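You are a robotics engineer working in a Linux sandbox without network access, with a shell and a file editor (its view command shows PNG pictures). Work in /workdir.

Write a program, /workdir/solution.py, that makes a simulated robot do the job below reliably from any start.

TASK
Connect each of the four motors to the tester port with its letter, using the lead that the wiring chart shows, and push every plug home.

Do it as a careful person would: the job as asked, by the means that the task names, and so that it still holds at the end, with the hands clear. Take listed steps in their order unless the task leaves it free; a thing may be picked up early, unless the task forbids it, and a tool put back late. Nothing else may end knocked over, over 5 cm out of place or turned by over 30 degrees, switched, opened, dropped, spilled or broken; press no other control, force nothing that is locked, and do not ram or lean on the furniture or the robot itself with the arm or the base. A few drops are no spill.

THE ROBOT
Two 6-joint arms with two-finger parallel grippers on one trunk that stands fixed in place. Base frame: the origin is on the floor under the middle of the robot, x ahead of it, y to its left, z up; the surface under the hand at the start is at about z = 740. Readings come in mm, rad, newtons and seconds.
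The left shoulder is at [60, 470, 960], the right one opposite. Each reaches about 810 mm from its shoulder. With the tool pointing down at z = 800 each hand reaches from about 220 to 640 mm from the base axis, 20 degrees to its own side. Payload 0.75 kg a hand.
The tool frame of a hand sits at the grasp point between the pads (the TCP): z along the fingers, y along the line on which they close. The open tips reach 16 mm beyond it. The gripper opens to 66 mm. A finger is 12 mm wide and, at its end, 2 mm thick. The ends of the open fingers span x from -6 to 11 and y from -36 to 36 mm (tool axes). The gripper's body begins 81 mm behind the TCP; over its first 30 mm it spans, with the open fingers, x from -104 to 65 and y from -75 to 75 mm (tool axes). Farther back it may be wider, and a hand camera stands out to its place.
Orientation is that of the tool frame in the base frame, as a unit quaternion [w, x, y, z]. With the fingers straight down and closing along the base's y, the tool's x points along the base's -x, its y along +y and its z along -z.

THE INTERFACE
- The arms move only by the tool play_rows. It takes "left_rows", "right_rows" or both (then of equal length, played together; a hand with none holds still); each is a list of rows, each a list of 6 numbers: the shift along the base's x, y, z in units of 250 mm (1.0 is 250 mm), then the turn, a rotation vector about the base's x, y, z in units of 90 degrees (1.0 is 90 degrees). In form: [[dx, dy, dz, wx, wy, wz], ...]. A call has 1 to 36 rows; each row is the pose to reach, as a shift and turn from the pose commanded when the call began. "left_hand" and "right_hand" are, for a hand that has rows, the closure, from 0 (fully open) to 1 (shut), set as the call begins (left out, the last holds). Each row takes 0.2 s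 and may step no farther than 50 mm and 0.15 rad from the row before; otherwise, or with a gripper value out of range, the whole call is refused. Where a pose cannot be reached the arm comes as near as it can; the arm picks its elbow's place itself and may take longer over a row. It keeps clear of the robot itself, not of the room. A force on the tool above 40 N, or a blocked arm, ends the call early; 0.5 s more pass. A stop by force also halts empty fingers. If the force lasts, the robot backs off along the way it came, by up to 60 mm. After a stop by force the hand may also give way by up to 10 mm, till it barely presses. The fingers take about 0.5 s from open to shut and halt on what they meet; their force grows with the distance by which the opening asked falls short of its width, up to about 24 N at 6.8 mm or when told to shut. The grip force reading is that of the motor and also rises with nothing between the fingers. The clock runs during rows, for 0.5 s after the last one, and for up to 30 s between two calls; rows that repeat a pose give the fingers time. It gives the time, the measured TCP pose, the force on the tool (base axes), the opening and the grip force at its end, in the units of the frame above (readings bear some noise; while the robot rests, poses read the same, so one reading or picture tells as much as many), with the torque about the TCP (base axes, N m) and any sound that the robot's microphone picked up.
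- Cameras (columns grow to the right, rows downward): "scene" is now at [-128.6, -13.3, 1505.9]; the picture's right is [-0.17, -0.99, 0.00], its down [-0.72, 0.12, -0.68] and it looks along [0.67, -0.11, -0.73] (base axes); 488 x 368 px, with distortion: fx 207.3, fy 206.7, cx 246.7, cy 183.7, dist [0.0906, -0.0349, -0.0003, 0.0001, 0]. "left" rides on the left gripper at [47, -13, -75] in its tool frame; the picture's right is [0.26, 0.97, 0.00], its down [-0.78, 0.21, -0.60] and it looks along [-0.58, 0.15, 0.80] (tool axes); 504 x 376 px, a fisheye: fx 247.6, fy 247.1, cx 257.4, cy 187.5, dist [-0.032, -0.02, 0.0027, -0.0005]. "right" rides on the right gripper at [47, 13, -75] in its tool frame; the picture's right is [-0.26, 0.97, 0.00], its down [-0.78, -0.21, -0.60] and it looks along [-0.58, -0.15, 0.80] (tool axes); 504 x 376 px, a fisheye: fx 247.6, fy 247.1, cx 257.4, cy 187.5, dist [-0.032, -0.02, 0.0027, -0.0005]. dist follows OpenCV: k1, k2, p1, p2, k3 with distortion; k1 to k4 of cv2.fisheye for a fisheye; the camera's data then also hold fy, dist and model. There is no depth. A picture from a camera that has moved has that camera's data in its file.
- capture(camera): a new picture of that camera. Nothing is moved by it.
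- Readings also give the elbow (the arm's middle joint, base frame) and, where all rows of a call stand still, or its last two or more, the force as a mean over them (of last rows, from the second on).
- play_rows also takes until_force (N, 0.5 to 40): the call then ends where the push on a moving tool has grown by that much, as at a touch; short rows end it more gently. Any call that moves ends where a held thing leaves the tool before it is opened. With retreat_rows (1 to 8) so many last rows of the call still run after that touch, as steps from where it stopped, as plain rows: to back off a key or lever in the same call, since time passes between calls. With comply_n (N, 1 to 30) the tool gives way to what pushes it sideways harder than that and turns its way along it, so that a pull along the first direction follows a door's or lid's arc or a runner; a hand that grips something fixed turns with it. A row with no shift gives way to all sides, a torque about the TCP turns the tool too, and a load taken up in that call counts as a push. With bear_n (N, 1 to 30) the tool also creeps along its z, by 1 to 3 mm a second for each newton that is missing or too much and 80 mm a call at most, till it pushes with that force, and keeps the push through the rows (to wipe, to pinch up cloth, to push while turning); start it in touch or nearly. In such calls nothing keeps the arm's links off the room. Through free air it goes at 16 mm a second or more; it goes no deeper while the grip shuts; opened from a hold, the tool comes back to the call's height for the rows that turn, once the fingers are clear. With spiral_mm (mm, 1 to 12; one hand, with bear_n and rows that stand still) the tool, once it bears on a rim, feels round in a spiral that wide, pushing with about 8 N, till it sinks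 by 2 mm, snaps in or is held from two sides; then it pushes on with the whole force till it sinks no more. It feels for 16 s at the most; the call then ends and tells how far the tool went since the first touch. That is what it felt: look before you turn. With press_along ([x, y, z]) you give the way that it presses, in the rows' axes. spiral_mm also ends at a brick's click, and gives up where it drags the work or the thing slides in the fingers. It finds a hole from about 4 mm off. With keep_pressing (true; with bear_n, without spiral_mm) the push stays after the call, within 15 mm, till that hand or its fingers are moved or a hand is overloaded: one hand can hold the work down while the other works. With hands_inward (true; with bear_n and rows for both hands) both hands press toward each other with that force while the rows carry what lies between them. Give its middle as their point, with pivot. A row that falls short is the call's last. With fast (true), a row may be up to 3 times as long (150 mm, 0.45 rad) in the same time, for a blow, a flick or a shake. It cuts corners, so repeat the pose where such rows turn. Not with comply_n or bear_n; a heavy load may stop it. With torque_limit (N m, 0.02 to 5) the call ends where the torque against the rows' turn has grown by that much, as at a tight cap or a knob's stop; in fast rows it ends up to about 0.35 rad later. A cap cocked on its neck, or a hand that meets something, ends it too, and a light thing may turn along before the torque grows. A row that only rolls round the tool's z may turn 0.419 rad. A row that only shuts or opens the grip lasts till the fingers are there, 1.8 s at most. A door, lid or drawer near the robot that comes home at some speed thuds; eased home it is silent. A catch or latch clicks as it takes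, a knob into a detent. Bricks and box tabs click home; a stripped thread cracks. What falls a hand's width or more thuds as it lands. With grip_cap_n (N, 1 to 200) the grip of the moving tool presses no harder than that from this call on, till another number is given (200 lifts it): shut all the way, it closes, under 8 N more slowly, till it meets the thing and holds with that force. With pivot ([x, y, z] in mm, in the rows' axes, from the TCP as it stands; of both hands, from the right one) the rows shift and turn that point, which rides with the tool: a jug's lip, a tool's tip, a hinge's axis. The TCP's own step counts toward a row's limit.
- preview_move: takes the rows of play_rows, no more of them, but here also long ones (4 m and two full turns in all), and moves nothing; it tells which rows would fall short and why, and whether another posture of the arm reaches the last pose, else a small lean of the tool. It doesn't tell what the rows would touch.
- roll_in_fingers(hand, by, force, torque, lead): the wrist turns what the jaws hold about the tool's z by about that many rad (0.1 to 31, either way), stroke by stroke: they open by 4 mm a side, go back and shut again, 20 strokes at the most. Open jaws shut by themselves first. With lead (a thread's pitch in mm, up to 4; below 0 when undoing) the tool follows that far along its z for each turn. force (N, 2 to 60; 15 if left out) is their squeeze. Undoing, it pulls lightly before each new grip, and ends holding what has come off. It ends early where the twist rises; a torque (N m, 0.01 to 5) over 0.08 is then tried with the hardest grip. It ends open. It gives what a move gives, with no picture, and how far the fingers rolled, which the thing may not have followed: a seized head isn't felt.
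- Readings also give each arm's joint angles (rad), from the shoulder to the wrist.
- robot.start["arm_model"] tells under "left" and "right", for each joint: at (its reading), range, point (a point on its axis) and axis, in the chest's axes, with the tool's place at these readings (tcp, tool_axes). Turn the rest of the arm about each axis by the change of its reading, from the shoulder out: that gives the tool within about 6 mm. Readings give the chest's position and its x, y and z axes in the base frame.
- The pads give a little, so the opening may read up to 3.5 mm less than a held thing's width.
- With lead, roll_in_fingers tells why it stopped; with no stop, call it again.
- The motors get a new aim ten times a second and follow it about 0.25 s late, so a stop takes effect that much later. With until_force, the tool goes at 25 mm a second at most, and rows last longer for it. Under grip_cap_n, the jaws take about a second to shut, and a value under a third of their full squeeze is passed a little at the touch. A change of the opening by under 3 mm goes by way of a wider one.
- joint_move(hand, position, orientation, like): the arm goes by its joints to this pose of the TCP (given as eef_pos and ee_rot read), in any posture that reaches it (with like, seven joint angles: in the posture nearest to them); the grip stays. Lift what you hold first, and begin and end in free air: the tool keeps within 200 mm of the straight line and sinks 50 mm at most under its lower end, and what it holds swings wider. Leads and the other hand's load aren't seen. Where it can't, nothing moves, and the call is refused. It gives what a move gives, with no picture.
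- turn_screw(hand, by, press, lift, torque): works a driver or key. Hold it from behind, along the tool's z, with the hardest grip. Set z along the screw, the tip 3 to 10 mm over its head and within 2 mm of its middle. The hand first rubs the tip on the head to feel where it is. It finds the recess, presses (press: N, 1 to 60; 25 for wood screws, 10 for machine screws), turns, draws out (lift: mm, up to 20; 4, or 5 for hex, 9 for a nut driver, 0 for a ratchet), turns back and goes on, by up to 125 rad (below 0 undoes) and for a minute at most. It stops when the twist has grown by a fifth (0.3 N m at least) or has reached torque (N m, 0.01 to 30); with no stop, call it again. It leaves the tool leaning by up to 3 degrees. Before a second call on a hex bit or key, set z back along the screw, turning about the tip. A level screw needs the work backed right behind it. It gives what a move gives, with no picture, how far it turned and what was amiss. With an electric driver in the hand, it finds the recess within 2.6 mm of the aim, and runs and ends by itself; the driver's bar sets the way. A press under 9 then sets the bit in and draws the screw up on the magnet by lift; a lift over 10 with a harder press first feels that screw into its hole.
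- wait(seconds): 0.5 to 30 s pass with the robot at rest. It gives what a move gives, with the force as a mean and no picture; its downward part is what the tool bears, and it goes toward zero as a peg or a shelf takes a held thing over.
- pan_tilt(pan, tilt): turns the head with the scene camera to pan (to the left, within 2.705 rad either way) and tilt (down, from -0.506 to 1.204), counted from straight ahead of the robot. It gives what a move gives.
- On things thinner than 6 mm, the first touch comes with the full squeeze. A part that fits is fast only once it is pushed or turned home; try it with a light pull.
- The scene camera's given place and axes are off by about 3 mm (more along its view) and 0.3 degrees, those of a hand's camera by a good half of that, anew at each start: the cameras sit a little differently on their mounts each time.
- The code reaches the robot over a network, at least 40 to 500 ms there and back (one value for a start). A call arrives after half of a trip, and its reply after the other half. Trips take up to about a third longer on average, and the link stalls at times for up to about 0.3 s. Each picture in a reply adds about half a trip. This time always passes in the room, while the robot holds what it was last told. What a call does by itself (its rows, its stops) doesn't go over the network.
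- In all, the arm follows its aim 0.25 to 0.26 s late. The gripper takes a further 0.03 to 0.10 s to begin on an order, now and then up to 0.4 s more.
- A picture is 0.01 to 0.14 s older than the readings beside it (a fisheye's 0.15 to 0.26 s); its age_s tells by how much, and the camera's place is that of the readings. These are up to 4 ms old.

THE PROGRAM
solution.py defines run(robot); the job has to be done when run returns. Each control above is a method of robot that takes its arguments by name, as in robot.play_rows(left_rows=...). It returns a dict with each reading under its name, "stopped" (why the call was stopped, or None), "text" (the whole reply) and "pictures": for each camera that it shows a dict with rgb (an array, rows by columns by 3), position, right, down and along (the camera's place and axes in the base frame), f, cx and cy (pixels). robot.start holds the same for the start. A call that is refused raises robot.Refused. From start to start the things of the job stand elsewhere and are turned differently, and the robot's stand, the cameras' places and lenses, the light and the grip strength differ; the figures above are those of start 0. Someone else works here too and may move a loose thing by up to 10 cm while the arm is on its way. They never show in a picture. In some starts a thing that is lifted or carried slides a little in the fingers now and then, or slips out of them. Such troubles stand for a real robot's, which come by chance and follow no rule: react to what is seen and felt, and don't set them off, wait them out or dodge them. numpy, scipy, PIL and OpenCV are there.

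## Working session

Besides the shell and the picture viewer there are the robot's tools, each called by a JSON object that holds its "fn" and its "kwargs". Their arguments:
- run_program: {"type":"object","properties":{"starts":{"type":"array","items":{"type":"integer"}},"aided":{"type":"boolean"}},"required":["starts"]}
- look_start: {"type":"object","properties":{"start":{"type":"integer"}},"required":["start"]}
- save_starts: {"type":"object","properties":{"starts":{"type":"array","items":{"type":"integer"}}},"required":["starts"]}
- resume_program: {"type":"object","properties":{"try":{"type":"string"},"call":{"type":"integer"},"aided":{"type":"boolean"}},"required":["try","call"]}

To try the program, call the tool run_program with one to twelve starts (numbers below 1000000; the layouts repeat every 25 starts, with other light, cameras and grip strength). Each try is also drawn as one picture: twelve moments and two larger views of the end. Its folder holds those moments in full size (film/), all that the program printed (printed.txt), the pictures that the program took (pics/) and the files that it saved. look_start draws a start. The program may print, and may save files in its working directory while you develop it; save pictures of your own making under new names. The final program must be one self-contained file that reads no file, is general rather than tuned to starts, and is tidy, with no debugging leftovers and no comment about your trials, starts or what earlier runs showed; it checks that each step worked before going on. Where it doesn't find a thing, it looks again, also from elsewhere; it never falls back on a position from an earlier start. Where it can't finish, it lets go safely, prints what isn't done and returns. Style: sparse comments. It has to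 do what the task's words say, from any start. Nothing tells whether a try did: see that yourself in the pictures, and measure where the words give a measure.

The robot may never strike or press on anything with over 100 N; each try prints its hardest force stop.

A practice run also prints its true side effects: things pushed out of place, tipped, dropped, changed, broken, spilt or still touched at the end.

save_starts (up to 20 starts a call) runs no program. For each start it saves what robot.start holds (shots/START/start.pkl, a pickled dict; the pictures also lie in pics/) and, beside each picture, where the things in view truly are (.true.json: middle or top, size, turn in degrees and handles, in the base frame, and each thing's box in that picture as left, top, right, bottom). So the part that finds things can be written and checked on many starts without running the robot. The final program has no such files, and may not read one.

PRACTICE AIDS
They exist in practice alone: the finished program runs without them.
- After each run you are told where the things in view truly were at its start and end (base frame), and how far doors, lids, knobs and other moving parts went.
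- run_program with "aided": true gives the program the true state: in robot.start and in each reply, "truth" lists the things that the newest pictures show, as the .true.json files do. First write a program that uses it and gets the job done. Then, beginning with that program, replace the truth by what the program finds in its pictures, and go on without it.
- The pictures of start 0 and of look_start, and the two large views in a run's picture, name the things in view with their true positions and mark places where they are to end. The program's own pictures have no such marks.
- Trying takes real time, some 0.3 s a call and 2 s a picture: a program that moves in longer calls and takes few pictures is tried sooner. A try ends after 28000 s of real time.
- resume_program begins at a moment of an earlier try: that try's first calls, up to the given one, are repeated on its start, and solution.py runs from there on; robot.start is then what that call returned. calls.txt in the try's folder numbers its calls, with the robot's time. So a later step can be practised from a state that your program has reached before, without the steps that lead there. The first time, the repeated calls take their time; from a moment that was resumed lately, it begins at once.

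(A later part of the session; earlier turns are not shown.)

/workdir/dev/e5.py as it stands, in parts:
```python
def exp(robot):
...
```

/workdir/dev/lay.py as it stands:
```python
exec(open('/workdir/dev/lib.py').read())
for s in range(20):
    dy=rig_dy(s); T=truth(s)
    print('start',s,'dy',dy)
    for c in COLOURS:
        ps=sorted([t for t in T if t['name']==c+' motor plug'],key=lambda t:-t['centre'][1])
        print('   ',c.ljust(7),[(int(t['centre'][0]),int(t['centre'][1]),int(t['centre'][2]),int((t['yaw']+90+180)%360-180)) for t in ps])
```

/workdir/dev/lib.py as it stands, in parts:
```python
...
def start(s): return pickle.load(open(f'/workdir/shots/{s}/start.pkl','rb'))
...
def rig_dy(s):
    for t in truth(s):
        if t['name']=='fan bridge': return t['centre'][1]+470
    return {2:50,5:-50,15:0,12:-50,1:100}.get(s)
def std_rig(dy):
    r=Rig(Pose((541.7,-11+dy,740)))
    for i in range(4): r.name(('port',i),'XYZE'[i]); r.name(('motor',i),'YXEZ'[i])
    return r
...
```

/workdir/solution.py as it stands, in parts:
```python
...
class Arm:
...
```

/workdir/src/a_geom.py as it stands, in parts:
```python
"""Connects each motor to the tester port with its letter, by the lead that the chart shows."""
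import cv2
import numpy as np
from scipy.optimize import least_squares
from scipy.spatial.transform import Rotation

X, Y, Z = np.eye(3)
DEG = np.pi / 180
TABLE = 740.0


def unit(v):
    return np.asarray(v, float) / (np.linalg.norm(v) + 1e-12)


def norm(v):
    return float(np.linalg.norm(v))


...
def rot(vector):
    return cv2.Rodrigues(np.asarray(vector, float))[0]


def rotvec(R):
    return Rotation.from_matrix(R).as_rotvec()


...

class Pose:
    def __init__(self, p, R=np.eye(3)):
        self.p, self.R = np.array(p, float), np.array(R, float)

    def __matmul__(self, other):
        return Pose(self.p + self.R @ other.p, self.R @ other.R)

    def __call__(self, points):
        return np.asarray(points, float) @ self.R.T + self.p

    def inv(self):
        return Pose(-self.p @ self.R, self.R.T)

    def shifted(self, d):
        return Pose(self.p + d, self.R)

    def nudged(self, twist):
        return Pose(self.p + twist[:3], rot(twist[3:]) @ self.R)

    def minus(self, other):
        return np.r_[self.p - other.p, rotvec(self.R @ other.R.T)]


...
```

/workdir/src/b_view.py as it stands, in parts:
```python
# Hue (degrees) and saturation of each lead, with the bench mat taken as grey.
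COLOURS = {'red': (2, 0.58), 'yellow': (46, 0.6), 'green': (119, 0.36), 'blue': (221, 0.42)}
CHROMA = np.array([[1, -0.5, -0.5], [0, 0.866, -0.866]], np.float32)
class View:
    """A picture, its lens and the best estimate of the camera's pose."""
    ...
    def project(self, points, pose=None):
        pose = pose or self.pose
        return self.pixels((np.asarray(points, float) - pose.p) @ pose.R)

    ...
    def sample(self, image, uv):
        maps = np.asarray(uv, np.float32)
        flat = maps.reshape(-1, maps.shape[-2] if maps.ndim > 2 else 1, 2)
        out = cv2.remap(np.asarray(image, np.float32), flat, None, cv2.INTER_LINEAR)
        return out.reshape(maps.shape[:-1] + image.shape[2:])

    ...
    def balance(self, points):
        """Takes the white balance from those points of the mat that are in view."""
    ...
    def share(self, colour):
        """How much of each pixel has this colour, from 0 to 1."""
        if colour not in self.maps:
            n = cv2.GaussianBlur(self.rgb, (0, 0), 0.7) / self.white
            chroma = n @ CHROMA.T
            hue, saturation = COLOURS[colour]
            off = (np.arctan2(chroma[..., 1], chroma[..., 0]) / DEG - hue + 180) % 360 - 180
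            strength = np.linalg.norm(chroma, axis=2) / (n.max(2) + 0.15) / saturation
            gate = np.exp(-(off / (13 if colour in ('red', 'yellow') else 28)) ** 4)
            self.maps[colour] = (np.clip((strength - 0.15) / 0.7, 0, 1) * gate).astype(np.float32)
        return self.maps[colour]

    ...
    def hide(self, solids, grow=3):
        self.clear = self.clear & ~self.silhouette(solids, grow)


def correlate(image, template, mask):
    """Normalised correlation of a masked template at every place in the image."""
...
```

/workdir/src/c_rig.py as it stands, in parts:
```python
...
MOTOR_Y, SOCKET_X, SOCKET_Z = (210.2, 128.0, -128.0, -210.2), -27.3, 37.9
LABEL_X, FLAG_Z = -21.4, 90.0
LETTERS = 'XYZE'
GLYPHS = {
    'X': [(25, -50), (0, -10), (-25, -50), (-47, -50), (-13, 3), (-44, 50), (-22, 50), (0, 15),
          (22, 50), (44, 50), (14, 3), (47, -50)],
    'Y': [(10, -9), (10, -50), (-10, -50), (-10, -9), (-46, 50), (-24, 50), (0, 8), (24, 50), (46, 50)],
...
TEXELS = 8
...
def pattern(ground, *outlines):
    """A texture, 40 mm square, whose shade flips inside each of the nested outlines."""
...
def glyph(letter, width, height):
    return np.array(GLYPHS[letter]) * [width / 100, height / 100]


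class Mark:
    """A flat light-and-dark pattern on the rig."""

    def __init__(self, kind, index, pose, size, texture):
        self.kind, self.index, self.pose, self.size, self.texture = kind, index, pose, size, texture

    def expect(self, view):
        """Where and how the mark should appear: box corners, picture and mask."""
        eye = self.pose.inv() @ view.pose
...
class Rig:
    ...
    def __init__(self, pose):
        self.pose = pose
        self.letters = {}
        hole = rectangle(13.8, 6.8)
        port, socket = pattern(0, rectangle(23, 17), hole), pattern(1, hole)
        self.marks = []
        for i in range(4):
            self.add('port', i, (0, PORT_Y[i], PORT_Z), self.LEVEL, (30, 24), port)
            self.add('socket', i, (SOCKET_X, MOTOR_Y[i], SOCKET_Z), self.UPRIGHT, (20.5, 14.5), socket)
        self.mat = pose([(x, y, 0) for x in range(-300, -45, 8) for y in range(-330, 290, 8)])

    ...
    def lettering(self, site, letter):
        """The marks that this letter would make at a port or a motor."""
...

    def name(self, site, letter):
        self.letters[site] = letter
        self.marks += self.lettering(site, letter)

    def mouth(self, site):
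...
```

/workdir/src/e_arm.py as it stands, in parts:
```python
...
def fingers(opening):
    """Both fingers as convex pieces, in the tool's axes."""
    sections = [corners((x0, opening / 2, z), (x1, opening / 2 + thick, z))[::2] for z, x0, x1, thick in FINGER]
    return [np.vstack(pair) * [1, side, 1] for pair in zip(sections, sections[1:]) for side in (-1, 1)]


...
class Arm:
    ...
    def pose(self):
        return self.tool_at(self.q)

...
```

```bash
cd /workdir && python3 - <<'EOF'
import re
p='src/a_geom.py'; s=open(p).read()
s=s.replace('''import cv2
import numpy as np
from scipy.optimize import least_squares
from scipy.spatial.transform import Rotation
''','''from collections import Counter, namedtuple
from itertools import product

import cv2
import numpy as np
from scipy.optimize import linear_sum_assignment
from scipy.spatial.transform import Rotation
''')
s=s.replace('''TABLE = 740.0

''','''TABLE = 740.0


class Mishap(Exception):
    """A step did not go as planned."""

''')
s=s.replace('''class Pose:''','''def lattice(low, high, step):
    axes = [np.linspace(a, b, int(np.ceil((b - a) / step)) + 1) for a, b in zip(low, high)]
    return np.array(list(product(*axes)))


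class Pose:''')
open(p,'w').write(s)

p='src/b_view.py'; s=open(p).read()
s=s.replace('''# Hue (degrees) and saturation of each lead, with the bench mat taken as grey.
COLOURS = {'red': (2, 0.58), 'yellow': (46, 0.6), 'green': (119, 0.36), 'blue': (221, 0.42)}''',
'''# Hue, its spread (degrees) and saturation, with the bench mat taken as grey.
COLOURS = {'red': (2, 13, 0.58), 'yellow': (46, 13, 0.6), 'green': (119, 28, 0.36), 'blue': (221, 28, 0.42),
           'orange': (23, 10, 0.65)}
LEADS = ('red', 'yellow', 'green', 'blue')''')
s=s.replace("hue, saturation = COLOURS[colour]","hue, spread, saturation = COLOURS[colour]")
s=s.replace("gate = np.exp(-(off / (13 if colour in ('red', 'yellow') else 28)) ** 4)","gate = np.exp(-(off / spread) ** 4)")
open(p,'w').write(s)

p='src/c_rig.py'; s=open(p).read()
s=s.replace('''LABEL_X, FLAG_Z = -21.4, 90.0
LETTERS = 'XYZE'
''','''LABEL_X, FLAG_Z = -21.4, 90.0
LETTERS = 'XYZE'
Site = namedtuple('Site', 'kind index')
SITES = [Site(kind, i) for kind in ('motor', 'port') for i in range(4)]
''')
s=s.replace('''        self.letters = {}
''','''        self.letters, self.evidence = {}, {site: np.zeros(4) for site in SITES}
''')
s=s.replace('''    def name(self, site, letter):
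        self.letters[site] = letter
        self.marks += self.lettering(site, letter)
''','''    def read(self, view):
        """Reads the letters in view; returns whether all are known."""
        for site in SITES:
            for marks in zip(*(self.lettering(site, letter) for letter in LETTERS)):
                maps = [mark.scores(view, 2) for mark in marks]
                if all(m is not None for m in maps):
                    self.evidence[site] = max(self.evidence[site], np.max(maps, (1, 2)), key=distinctness)
        for sites in (SITES[:4], SITES[4:]):
            if sites[0] not in self.letters:
                for site, letter in zip(sites, assign([self.evidence[site] for site in sites])):
                    self.name(site, letter)
        return len(self.letters) == len(SITES)

    def name(self, site, letter):
        self.letters[site] = letter
        self.marks += self.lettering(site, letter)

    def site(self, kind, letter):
        return next(site for site in SITES if site.kind == kind and self.letters[site] == letter)
''')
s=s.replace('''class Mark:''','''def distinctness(scores):
    second, best = np.sort(scores)[-2:]
    return min(best - second, best - 0.6)


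def assign(scores):
    """One letter for each row of scores, or none if the reading is in doubt."""
    rows, columns = linear_sum_assignment(scores, maximize=True)
    sure = sum(np.argmax(scores[i]) == j and distinctness(scores[i]) > 0.1 for i, j in zip(rows, columns))
    return [LETTERS[j] for j in columns] if sure == len(rows) else []


class Mark:''')
s+='''def find_rig(view):
    """The rig's pose from the orange flags on its motors, or None."""
    pitch = 3.0
    xs, ys = np.arange(380, 700, pitch), np.arange(-520, 520, pitch)
    grid = np.dstack([*np.meshgrid(xs, ys), np.full((len(ys), len(xs)), TABLE + FLAG_Z)])
    orange = cv2.GaussianBlur(view.sample(view.share('orange'), view.project(grid)), (0, 0), 6 / pitch)
    peaks = (orange == cv2.dilate(orange, np.ones((11, 11)))) & (orange > 0.12)
    flags, best = grid[peaks][np.argsort(-orange[peaks])[:10], :2], (np.inf, None)
    for four in combinations(sorted(flags, key=lambda flag: -flag[1]), 4):
        middle = np.mean(four, 0)
        along = unit(np.array(MOTOR_Y) @ (four - middle))
        miss = np.abs(four - middle - np.outer(MOTOR_Y, along)).max()
        if miss < min(12, best[0]):
            best = miss, Pose((*middle, TABLE), rot(Z * np.arctan2(-along[0], along[1])))
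    return best[1]


def read_chart(view, rig):
    """For each coloured bar of the chart in view, how well each letter fits the motor's box at its left end."""
    board = rig.pose @ Pose((172, 0, 133), rot(Y * 30 * DEG) @ Rig.UPRIGHT)
    across, up = np.meshgrid(np.arange(-380, 200), np.arange(200, -200, -1))
    uv = view.project(board(np.dstack([across, up, 0 * up])))
    clear = view.sample(view.clear, uv) > 0.99
    bars = {}
    for colour in LEADS:
        mask = np.uint8((view.sample(view.share(colour), uv) > 0.5) & clear)
        count, labels, stats, _ = cv2.connectedComponentsWithStats(cv2.morphologyEx(mask, cv2.MORPH_OPEN, np.ones((5, 9))))
        long = [i for i in range(1, count) if stats[i, 2] > 36 and 6 < stats[i, 4] / stats[i, 2] < 22]
        if long:
            rows, columns = np.nonzero(labels == min(long, key=lambda i: stats[i, 0]))
            slope = np.polyfit(columns, rows, 1)
            left = np.percentile(columns, 1)
            bars[colour] = np.array([left, np.polyval(slope, left)]), slope[0]
    if len(bars) < 3:
        return {}
    ends = np.array(sorted((end for end, _ in bars.values()), key=lambda end: end[1]))
    row = min(np.diff(ends, axis=0), key=norm) / 63
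    along = unit([1, np.median([slope for _, slope in bars.values()])]) * norm(row)
    grey, scores = view.sample(view.grey, uv), {}
    letters = [cv2.GaussianBlur(pattern(0, glyph(letter, 16.5, 18.5)), (0, 0), 1.3 * TEXELS)
               [::-TEXELS, ::TEXELS][6:-6, 8:-8] for letter in LETTERS]
    for colour, (end, _) in bars.items():
        warp = np.c_[along, row, end - 39 * along - 28 * row]
        box = cv2.warpAffine(grey, warp, (41, 41), flags=cv2.WARP_INVERSE_MAP | cv2.INTER_LINEAR)
        scores[colour] = np.array([correlate(box, letter, letter > -1).max() for letter in letters])
    return scores


'''
open(p,'w').write(s)
p='src/a_geom.py'; s=open(p).read()
s=s.replace('from itertools import product','from itertools import combinations, product')
open(p,'w').write(s)
EOF
sed -i 's/for c in COLOURS:/for c in LEADS:/' dev/lay.py
cat > dev/t13.py <<'EOF'
exec(open('/workdir/dev/lib.py').read())
for s in range(20):
    S=start(s); dy=rig_dy(s); rig=std_rig(dy)
    class Rb: start=S
    v=View(S['pictures']['scene']); v.balance(lattice((250,-250,740),(450,250,740),10)); p=find_rig(v)
    print(s,dy,None if p is None else (p.p-rig.pose.p,round(rotvec(p.R)[2]/DEG,1)))
    A=Arm(Rb,'left'); v=View(S['pictures']['left']); v.hide([A.pose(p) for p in fingers(66)]); v.balance(rig.mat)
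    sc=read_chart(v,rig); print('   ',sc, assign([sc.get(c,np.zeros(4)) for c in LEADS]))
EOF
python3 dev/t13.py
```

```text
0 0.0 (array([-5.7, -3.5,  0. ]), np.float64(-0.1))
    {'red': array([0.96, 0.75, 0.68, 0.69]), 'yellow': array([0.77, 0.68, 0.74, 0.93]), 'green': array([0.76, 0.96, 0.65, 0.68]), 'blue': array([0.76, 0.64, 0.95, 0.77])} ['X', 'E', 'Y', 'Z']
1 100.0 (array([0.3 , 3.75, 0.  ]), np.float64(-0.1))
    {} []
2 50 None
    {'red': array([0.92, 0.76, 0.64, 0.7 ]), 'yellow': array([0.75, 0.7 , 0.77, 0.89]), 'green': array([0.77, 0.92, 0.59, 0.66]), 'blue': array([0.77, 0.68, 0.92, 0.76])} ['X', 'E', 'Y', 'Z']
3 0.0 None
    {'red': array([0.93, 0.77, 0.7 , 0.74]), 'green': array([0.8 , 0.92, 0.66, 0.7 ]), 'blue': array([0.77, 0.66, 0.93, 0.78])} []
4 0.0 None
    {} []
5 -50 (array([-2.7, 55.5,  0. ]), np.float64(0.5))
    {} []
6 0.0 (array([4.8 , 0.25, 0.  ]), np.float64(-0.6))
    {'red': array([0.92, 0.76, 0.7 , 0.75]), 'yellow': array([0.75, 0.7 , 0.77, 0.89]), 'green': array([0.78, 0.92, 0.65, 0.7 ]), 'blue': array([0.77, 0.66, 0.92, 0.77])} ['X', 'E', 'Y', 'Z']
7 -50.0 (array([-8.7 ,  0.75,  0.  ]), np.float64(0.0))
    {'red': array([0.9 , 0.76, 0.69, 0.75]), 'yellow': array([0.78, 0.73, 0.7 , 0.84]), 'green': array([0.76, 0.89, 0.61, 0.68]), 'blue': array([0.77, 0.66, 0.9 , 0.78])} []
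8 50.0 (array([-4.95, -1.75,  0.  ]), np.float64(0.3))
    {} []
9 -100.0 None
    {} []
10 0.0 None
    {'red': array([0.9 , 0.76, 0.68, 0.74]), 'yellow': array([0.75, 0.72, 0.74, 0.88]), 'green': array([0.79, 0.91, 0.65, 0.7 ]), 'blue': array([0.79, 0.68, 0.9 , 0.77])} ['X', 'E', 'Y', 'Z']
11 100.0 None
    {} []
12 -50 None
    {} []
13 -100.0 None
    {'red': array([0.96, 0.73, 0.66, 0.67]), 'yellow': array([0.72, 0.64, 0.74, 0.95]), 'green': array([0.78, 0.97, 0.6 , 0.62]), 'blue': array([0.75, 0.65, 0.96, 0.74])} ['X', 'E', 'Y', 'Z']
14 -50.0 (array([3.3, 4.5, 0. ]), np.float64(0.5))
    {'red': array([0.94, 0.75, 0.69, 0.71]), 'yellow': array([0.38, 0.4 , 0.2 , 0.31]), 'green': array([0.78, 0.96, 0.62, 0.65]), 'blue': array([0.8 , 0.71, 0.95, 0.78])} []
15 0 (array([-3.45,  6.25,  0.  ]), np.float64(0.8))
    {'red': array([0.94, 0.74, 0.66, 0.7 ]), 'yellow': array([0.75, 0.72, 0.73, 0.9 ]), 'green': array([0.76, 0.95, 0.65, 0.66]), 'blue': array([0.78, 0.69, 0.93, 0.79])} ['X', 'E', 'Y', 'Z']
16 50.0 (array([-1.95, -1.  ,  0.  ]), np.float64(-0.2))
    {'red': array([0.97, 0.74, 0.66, 0.67]), 'green': array([0.76, 0.97, 0.61, 0.62]), 'blue': array([0.77, 0.7 , 0.96, 0.75])} []
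17 0.0 (array([ 7.8, -0.5,  0. ]), np.float64(0.5))
    {'red': array([0.96, 0.77, 0.69, 0.67]), 'yellow': array([0.68, 0.67, 0.72, 0.93]), 'green': array([0.75, 0.95, 0.62, 0.61]), 'blue': array([0.74, 0.64, 0.93, 0.72])} ['X', 'E', 'Y', 'Z']
18 50.0 (array([7.05, 3.5 , 0.  ]), np.float64(-0.3))
    {'red': array([0.95, 0.76, 0.64, 0.69]), 'yellow': array([0.72, 0.64, 0.69, 0.91]), 'green': array([0.77, 0.95, 0.61, 0.65]), 'blue': array([0.76, 0.68, 0.94, 0.74])} ['X', 'E', 'Y', 'Z']
19 0.0 (array([ 1.05, -0.5 ,  0.  ]), np.float64(-0.2))
    {'red': array([0.97, 0.72, 0.67, 0.66]), 'yellow': array([0.66, 0.65, 0.73, 0.95]), 'green': array([0.73, 0.96, 0.59, 0.62]), 'blue': array([0.75, 0.66, 0.94, 0.73])} ['X', 'E', 'Y', 'Z']
```

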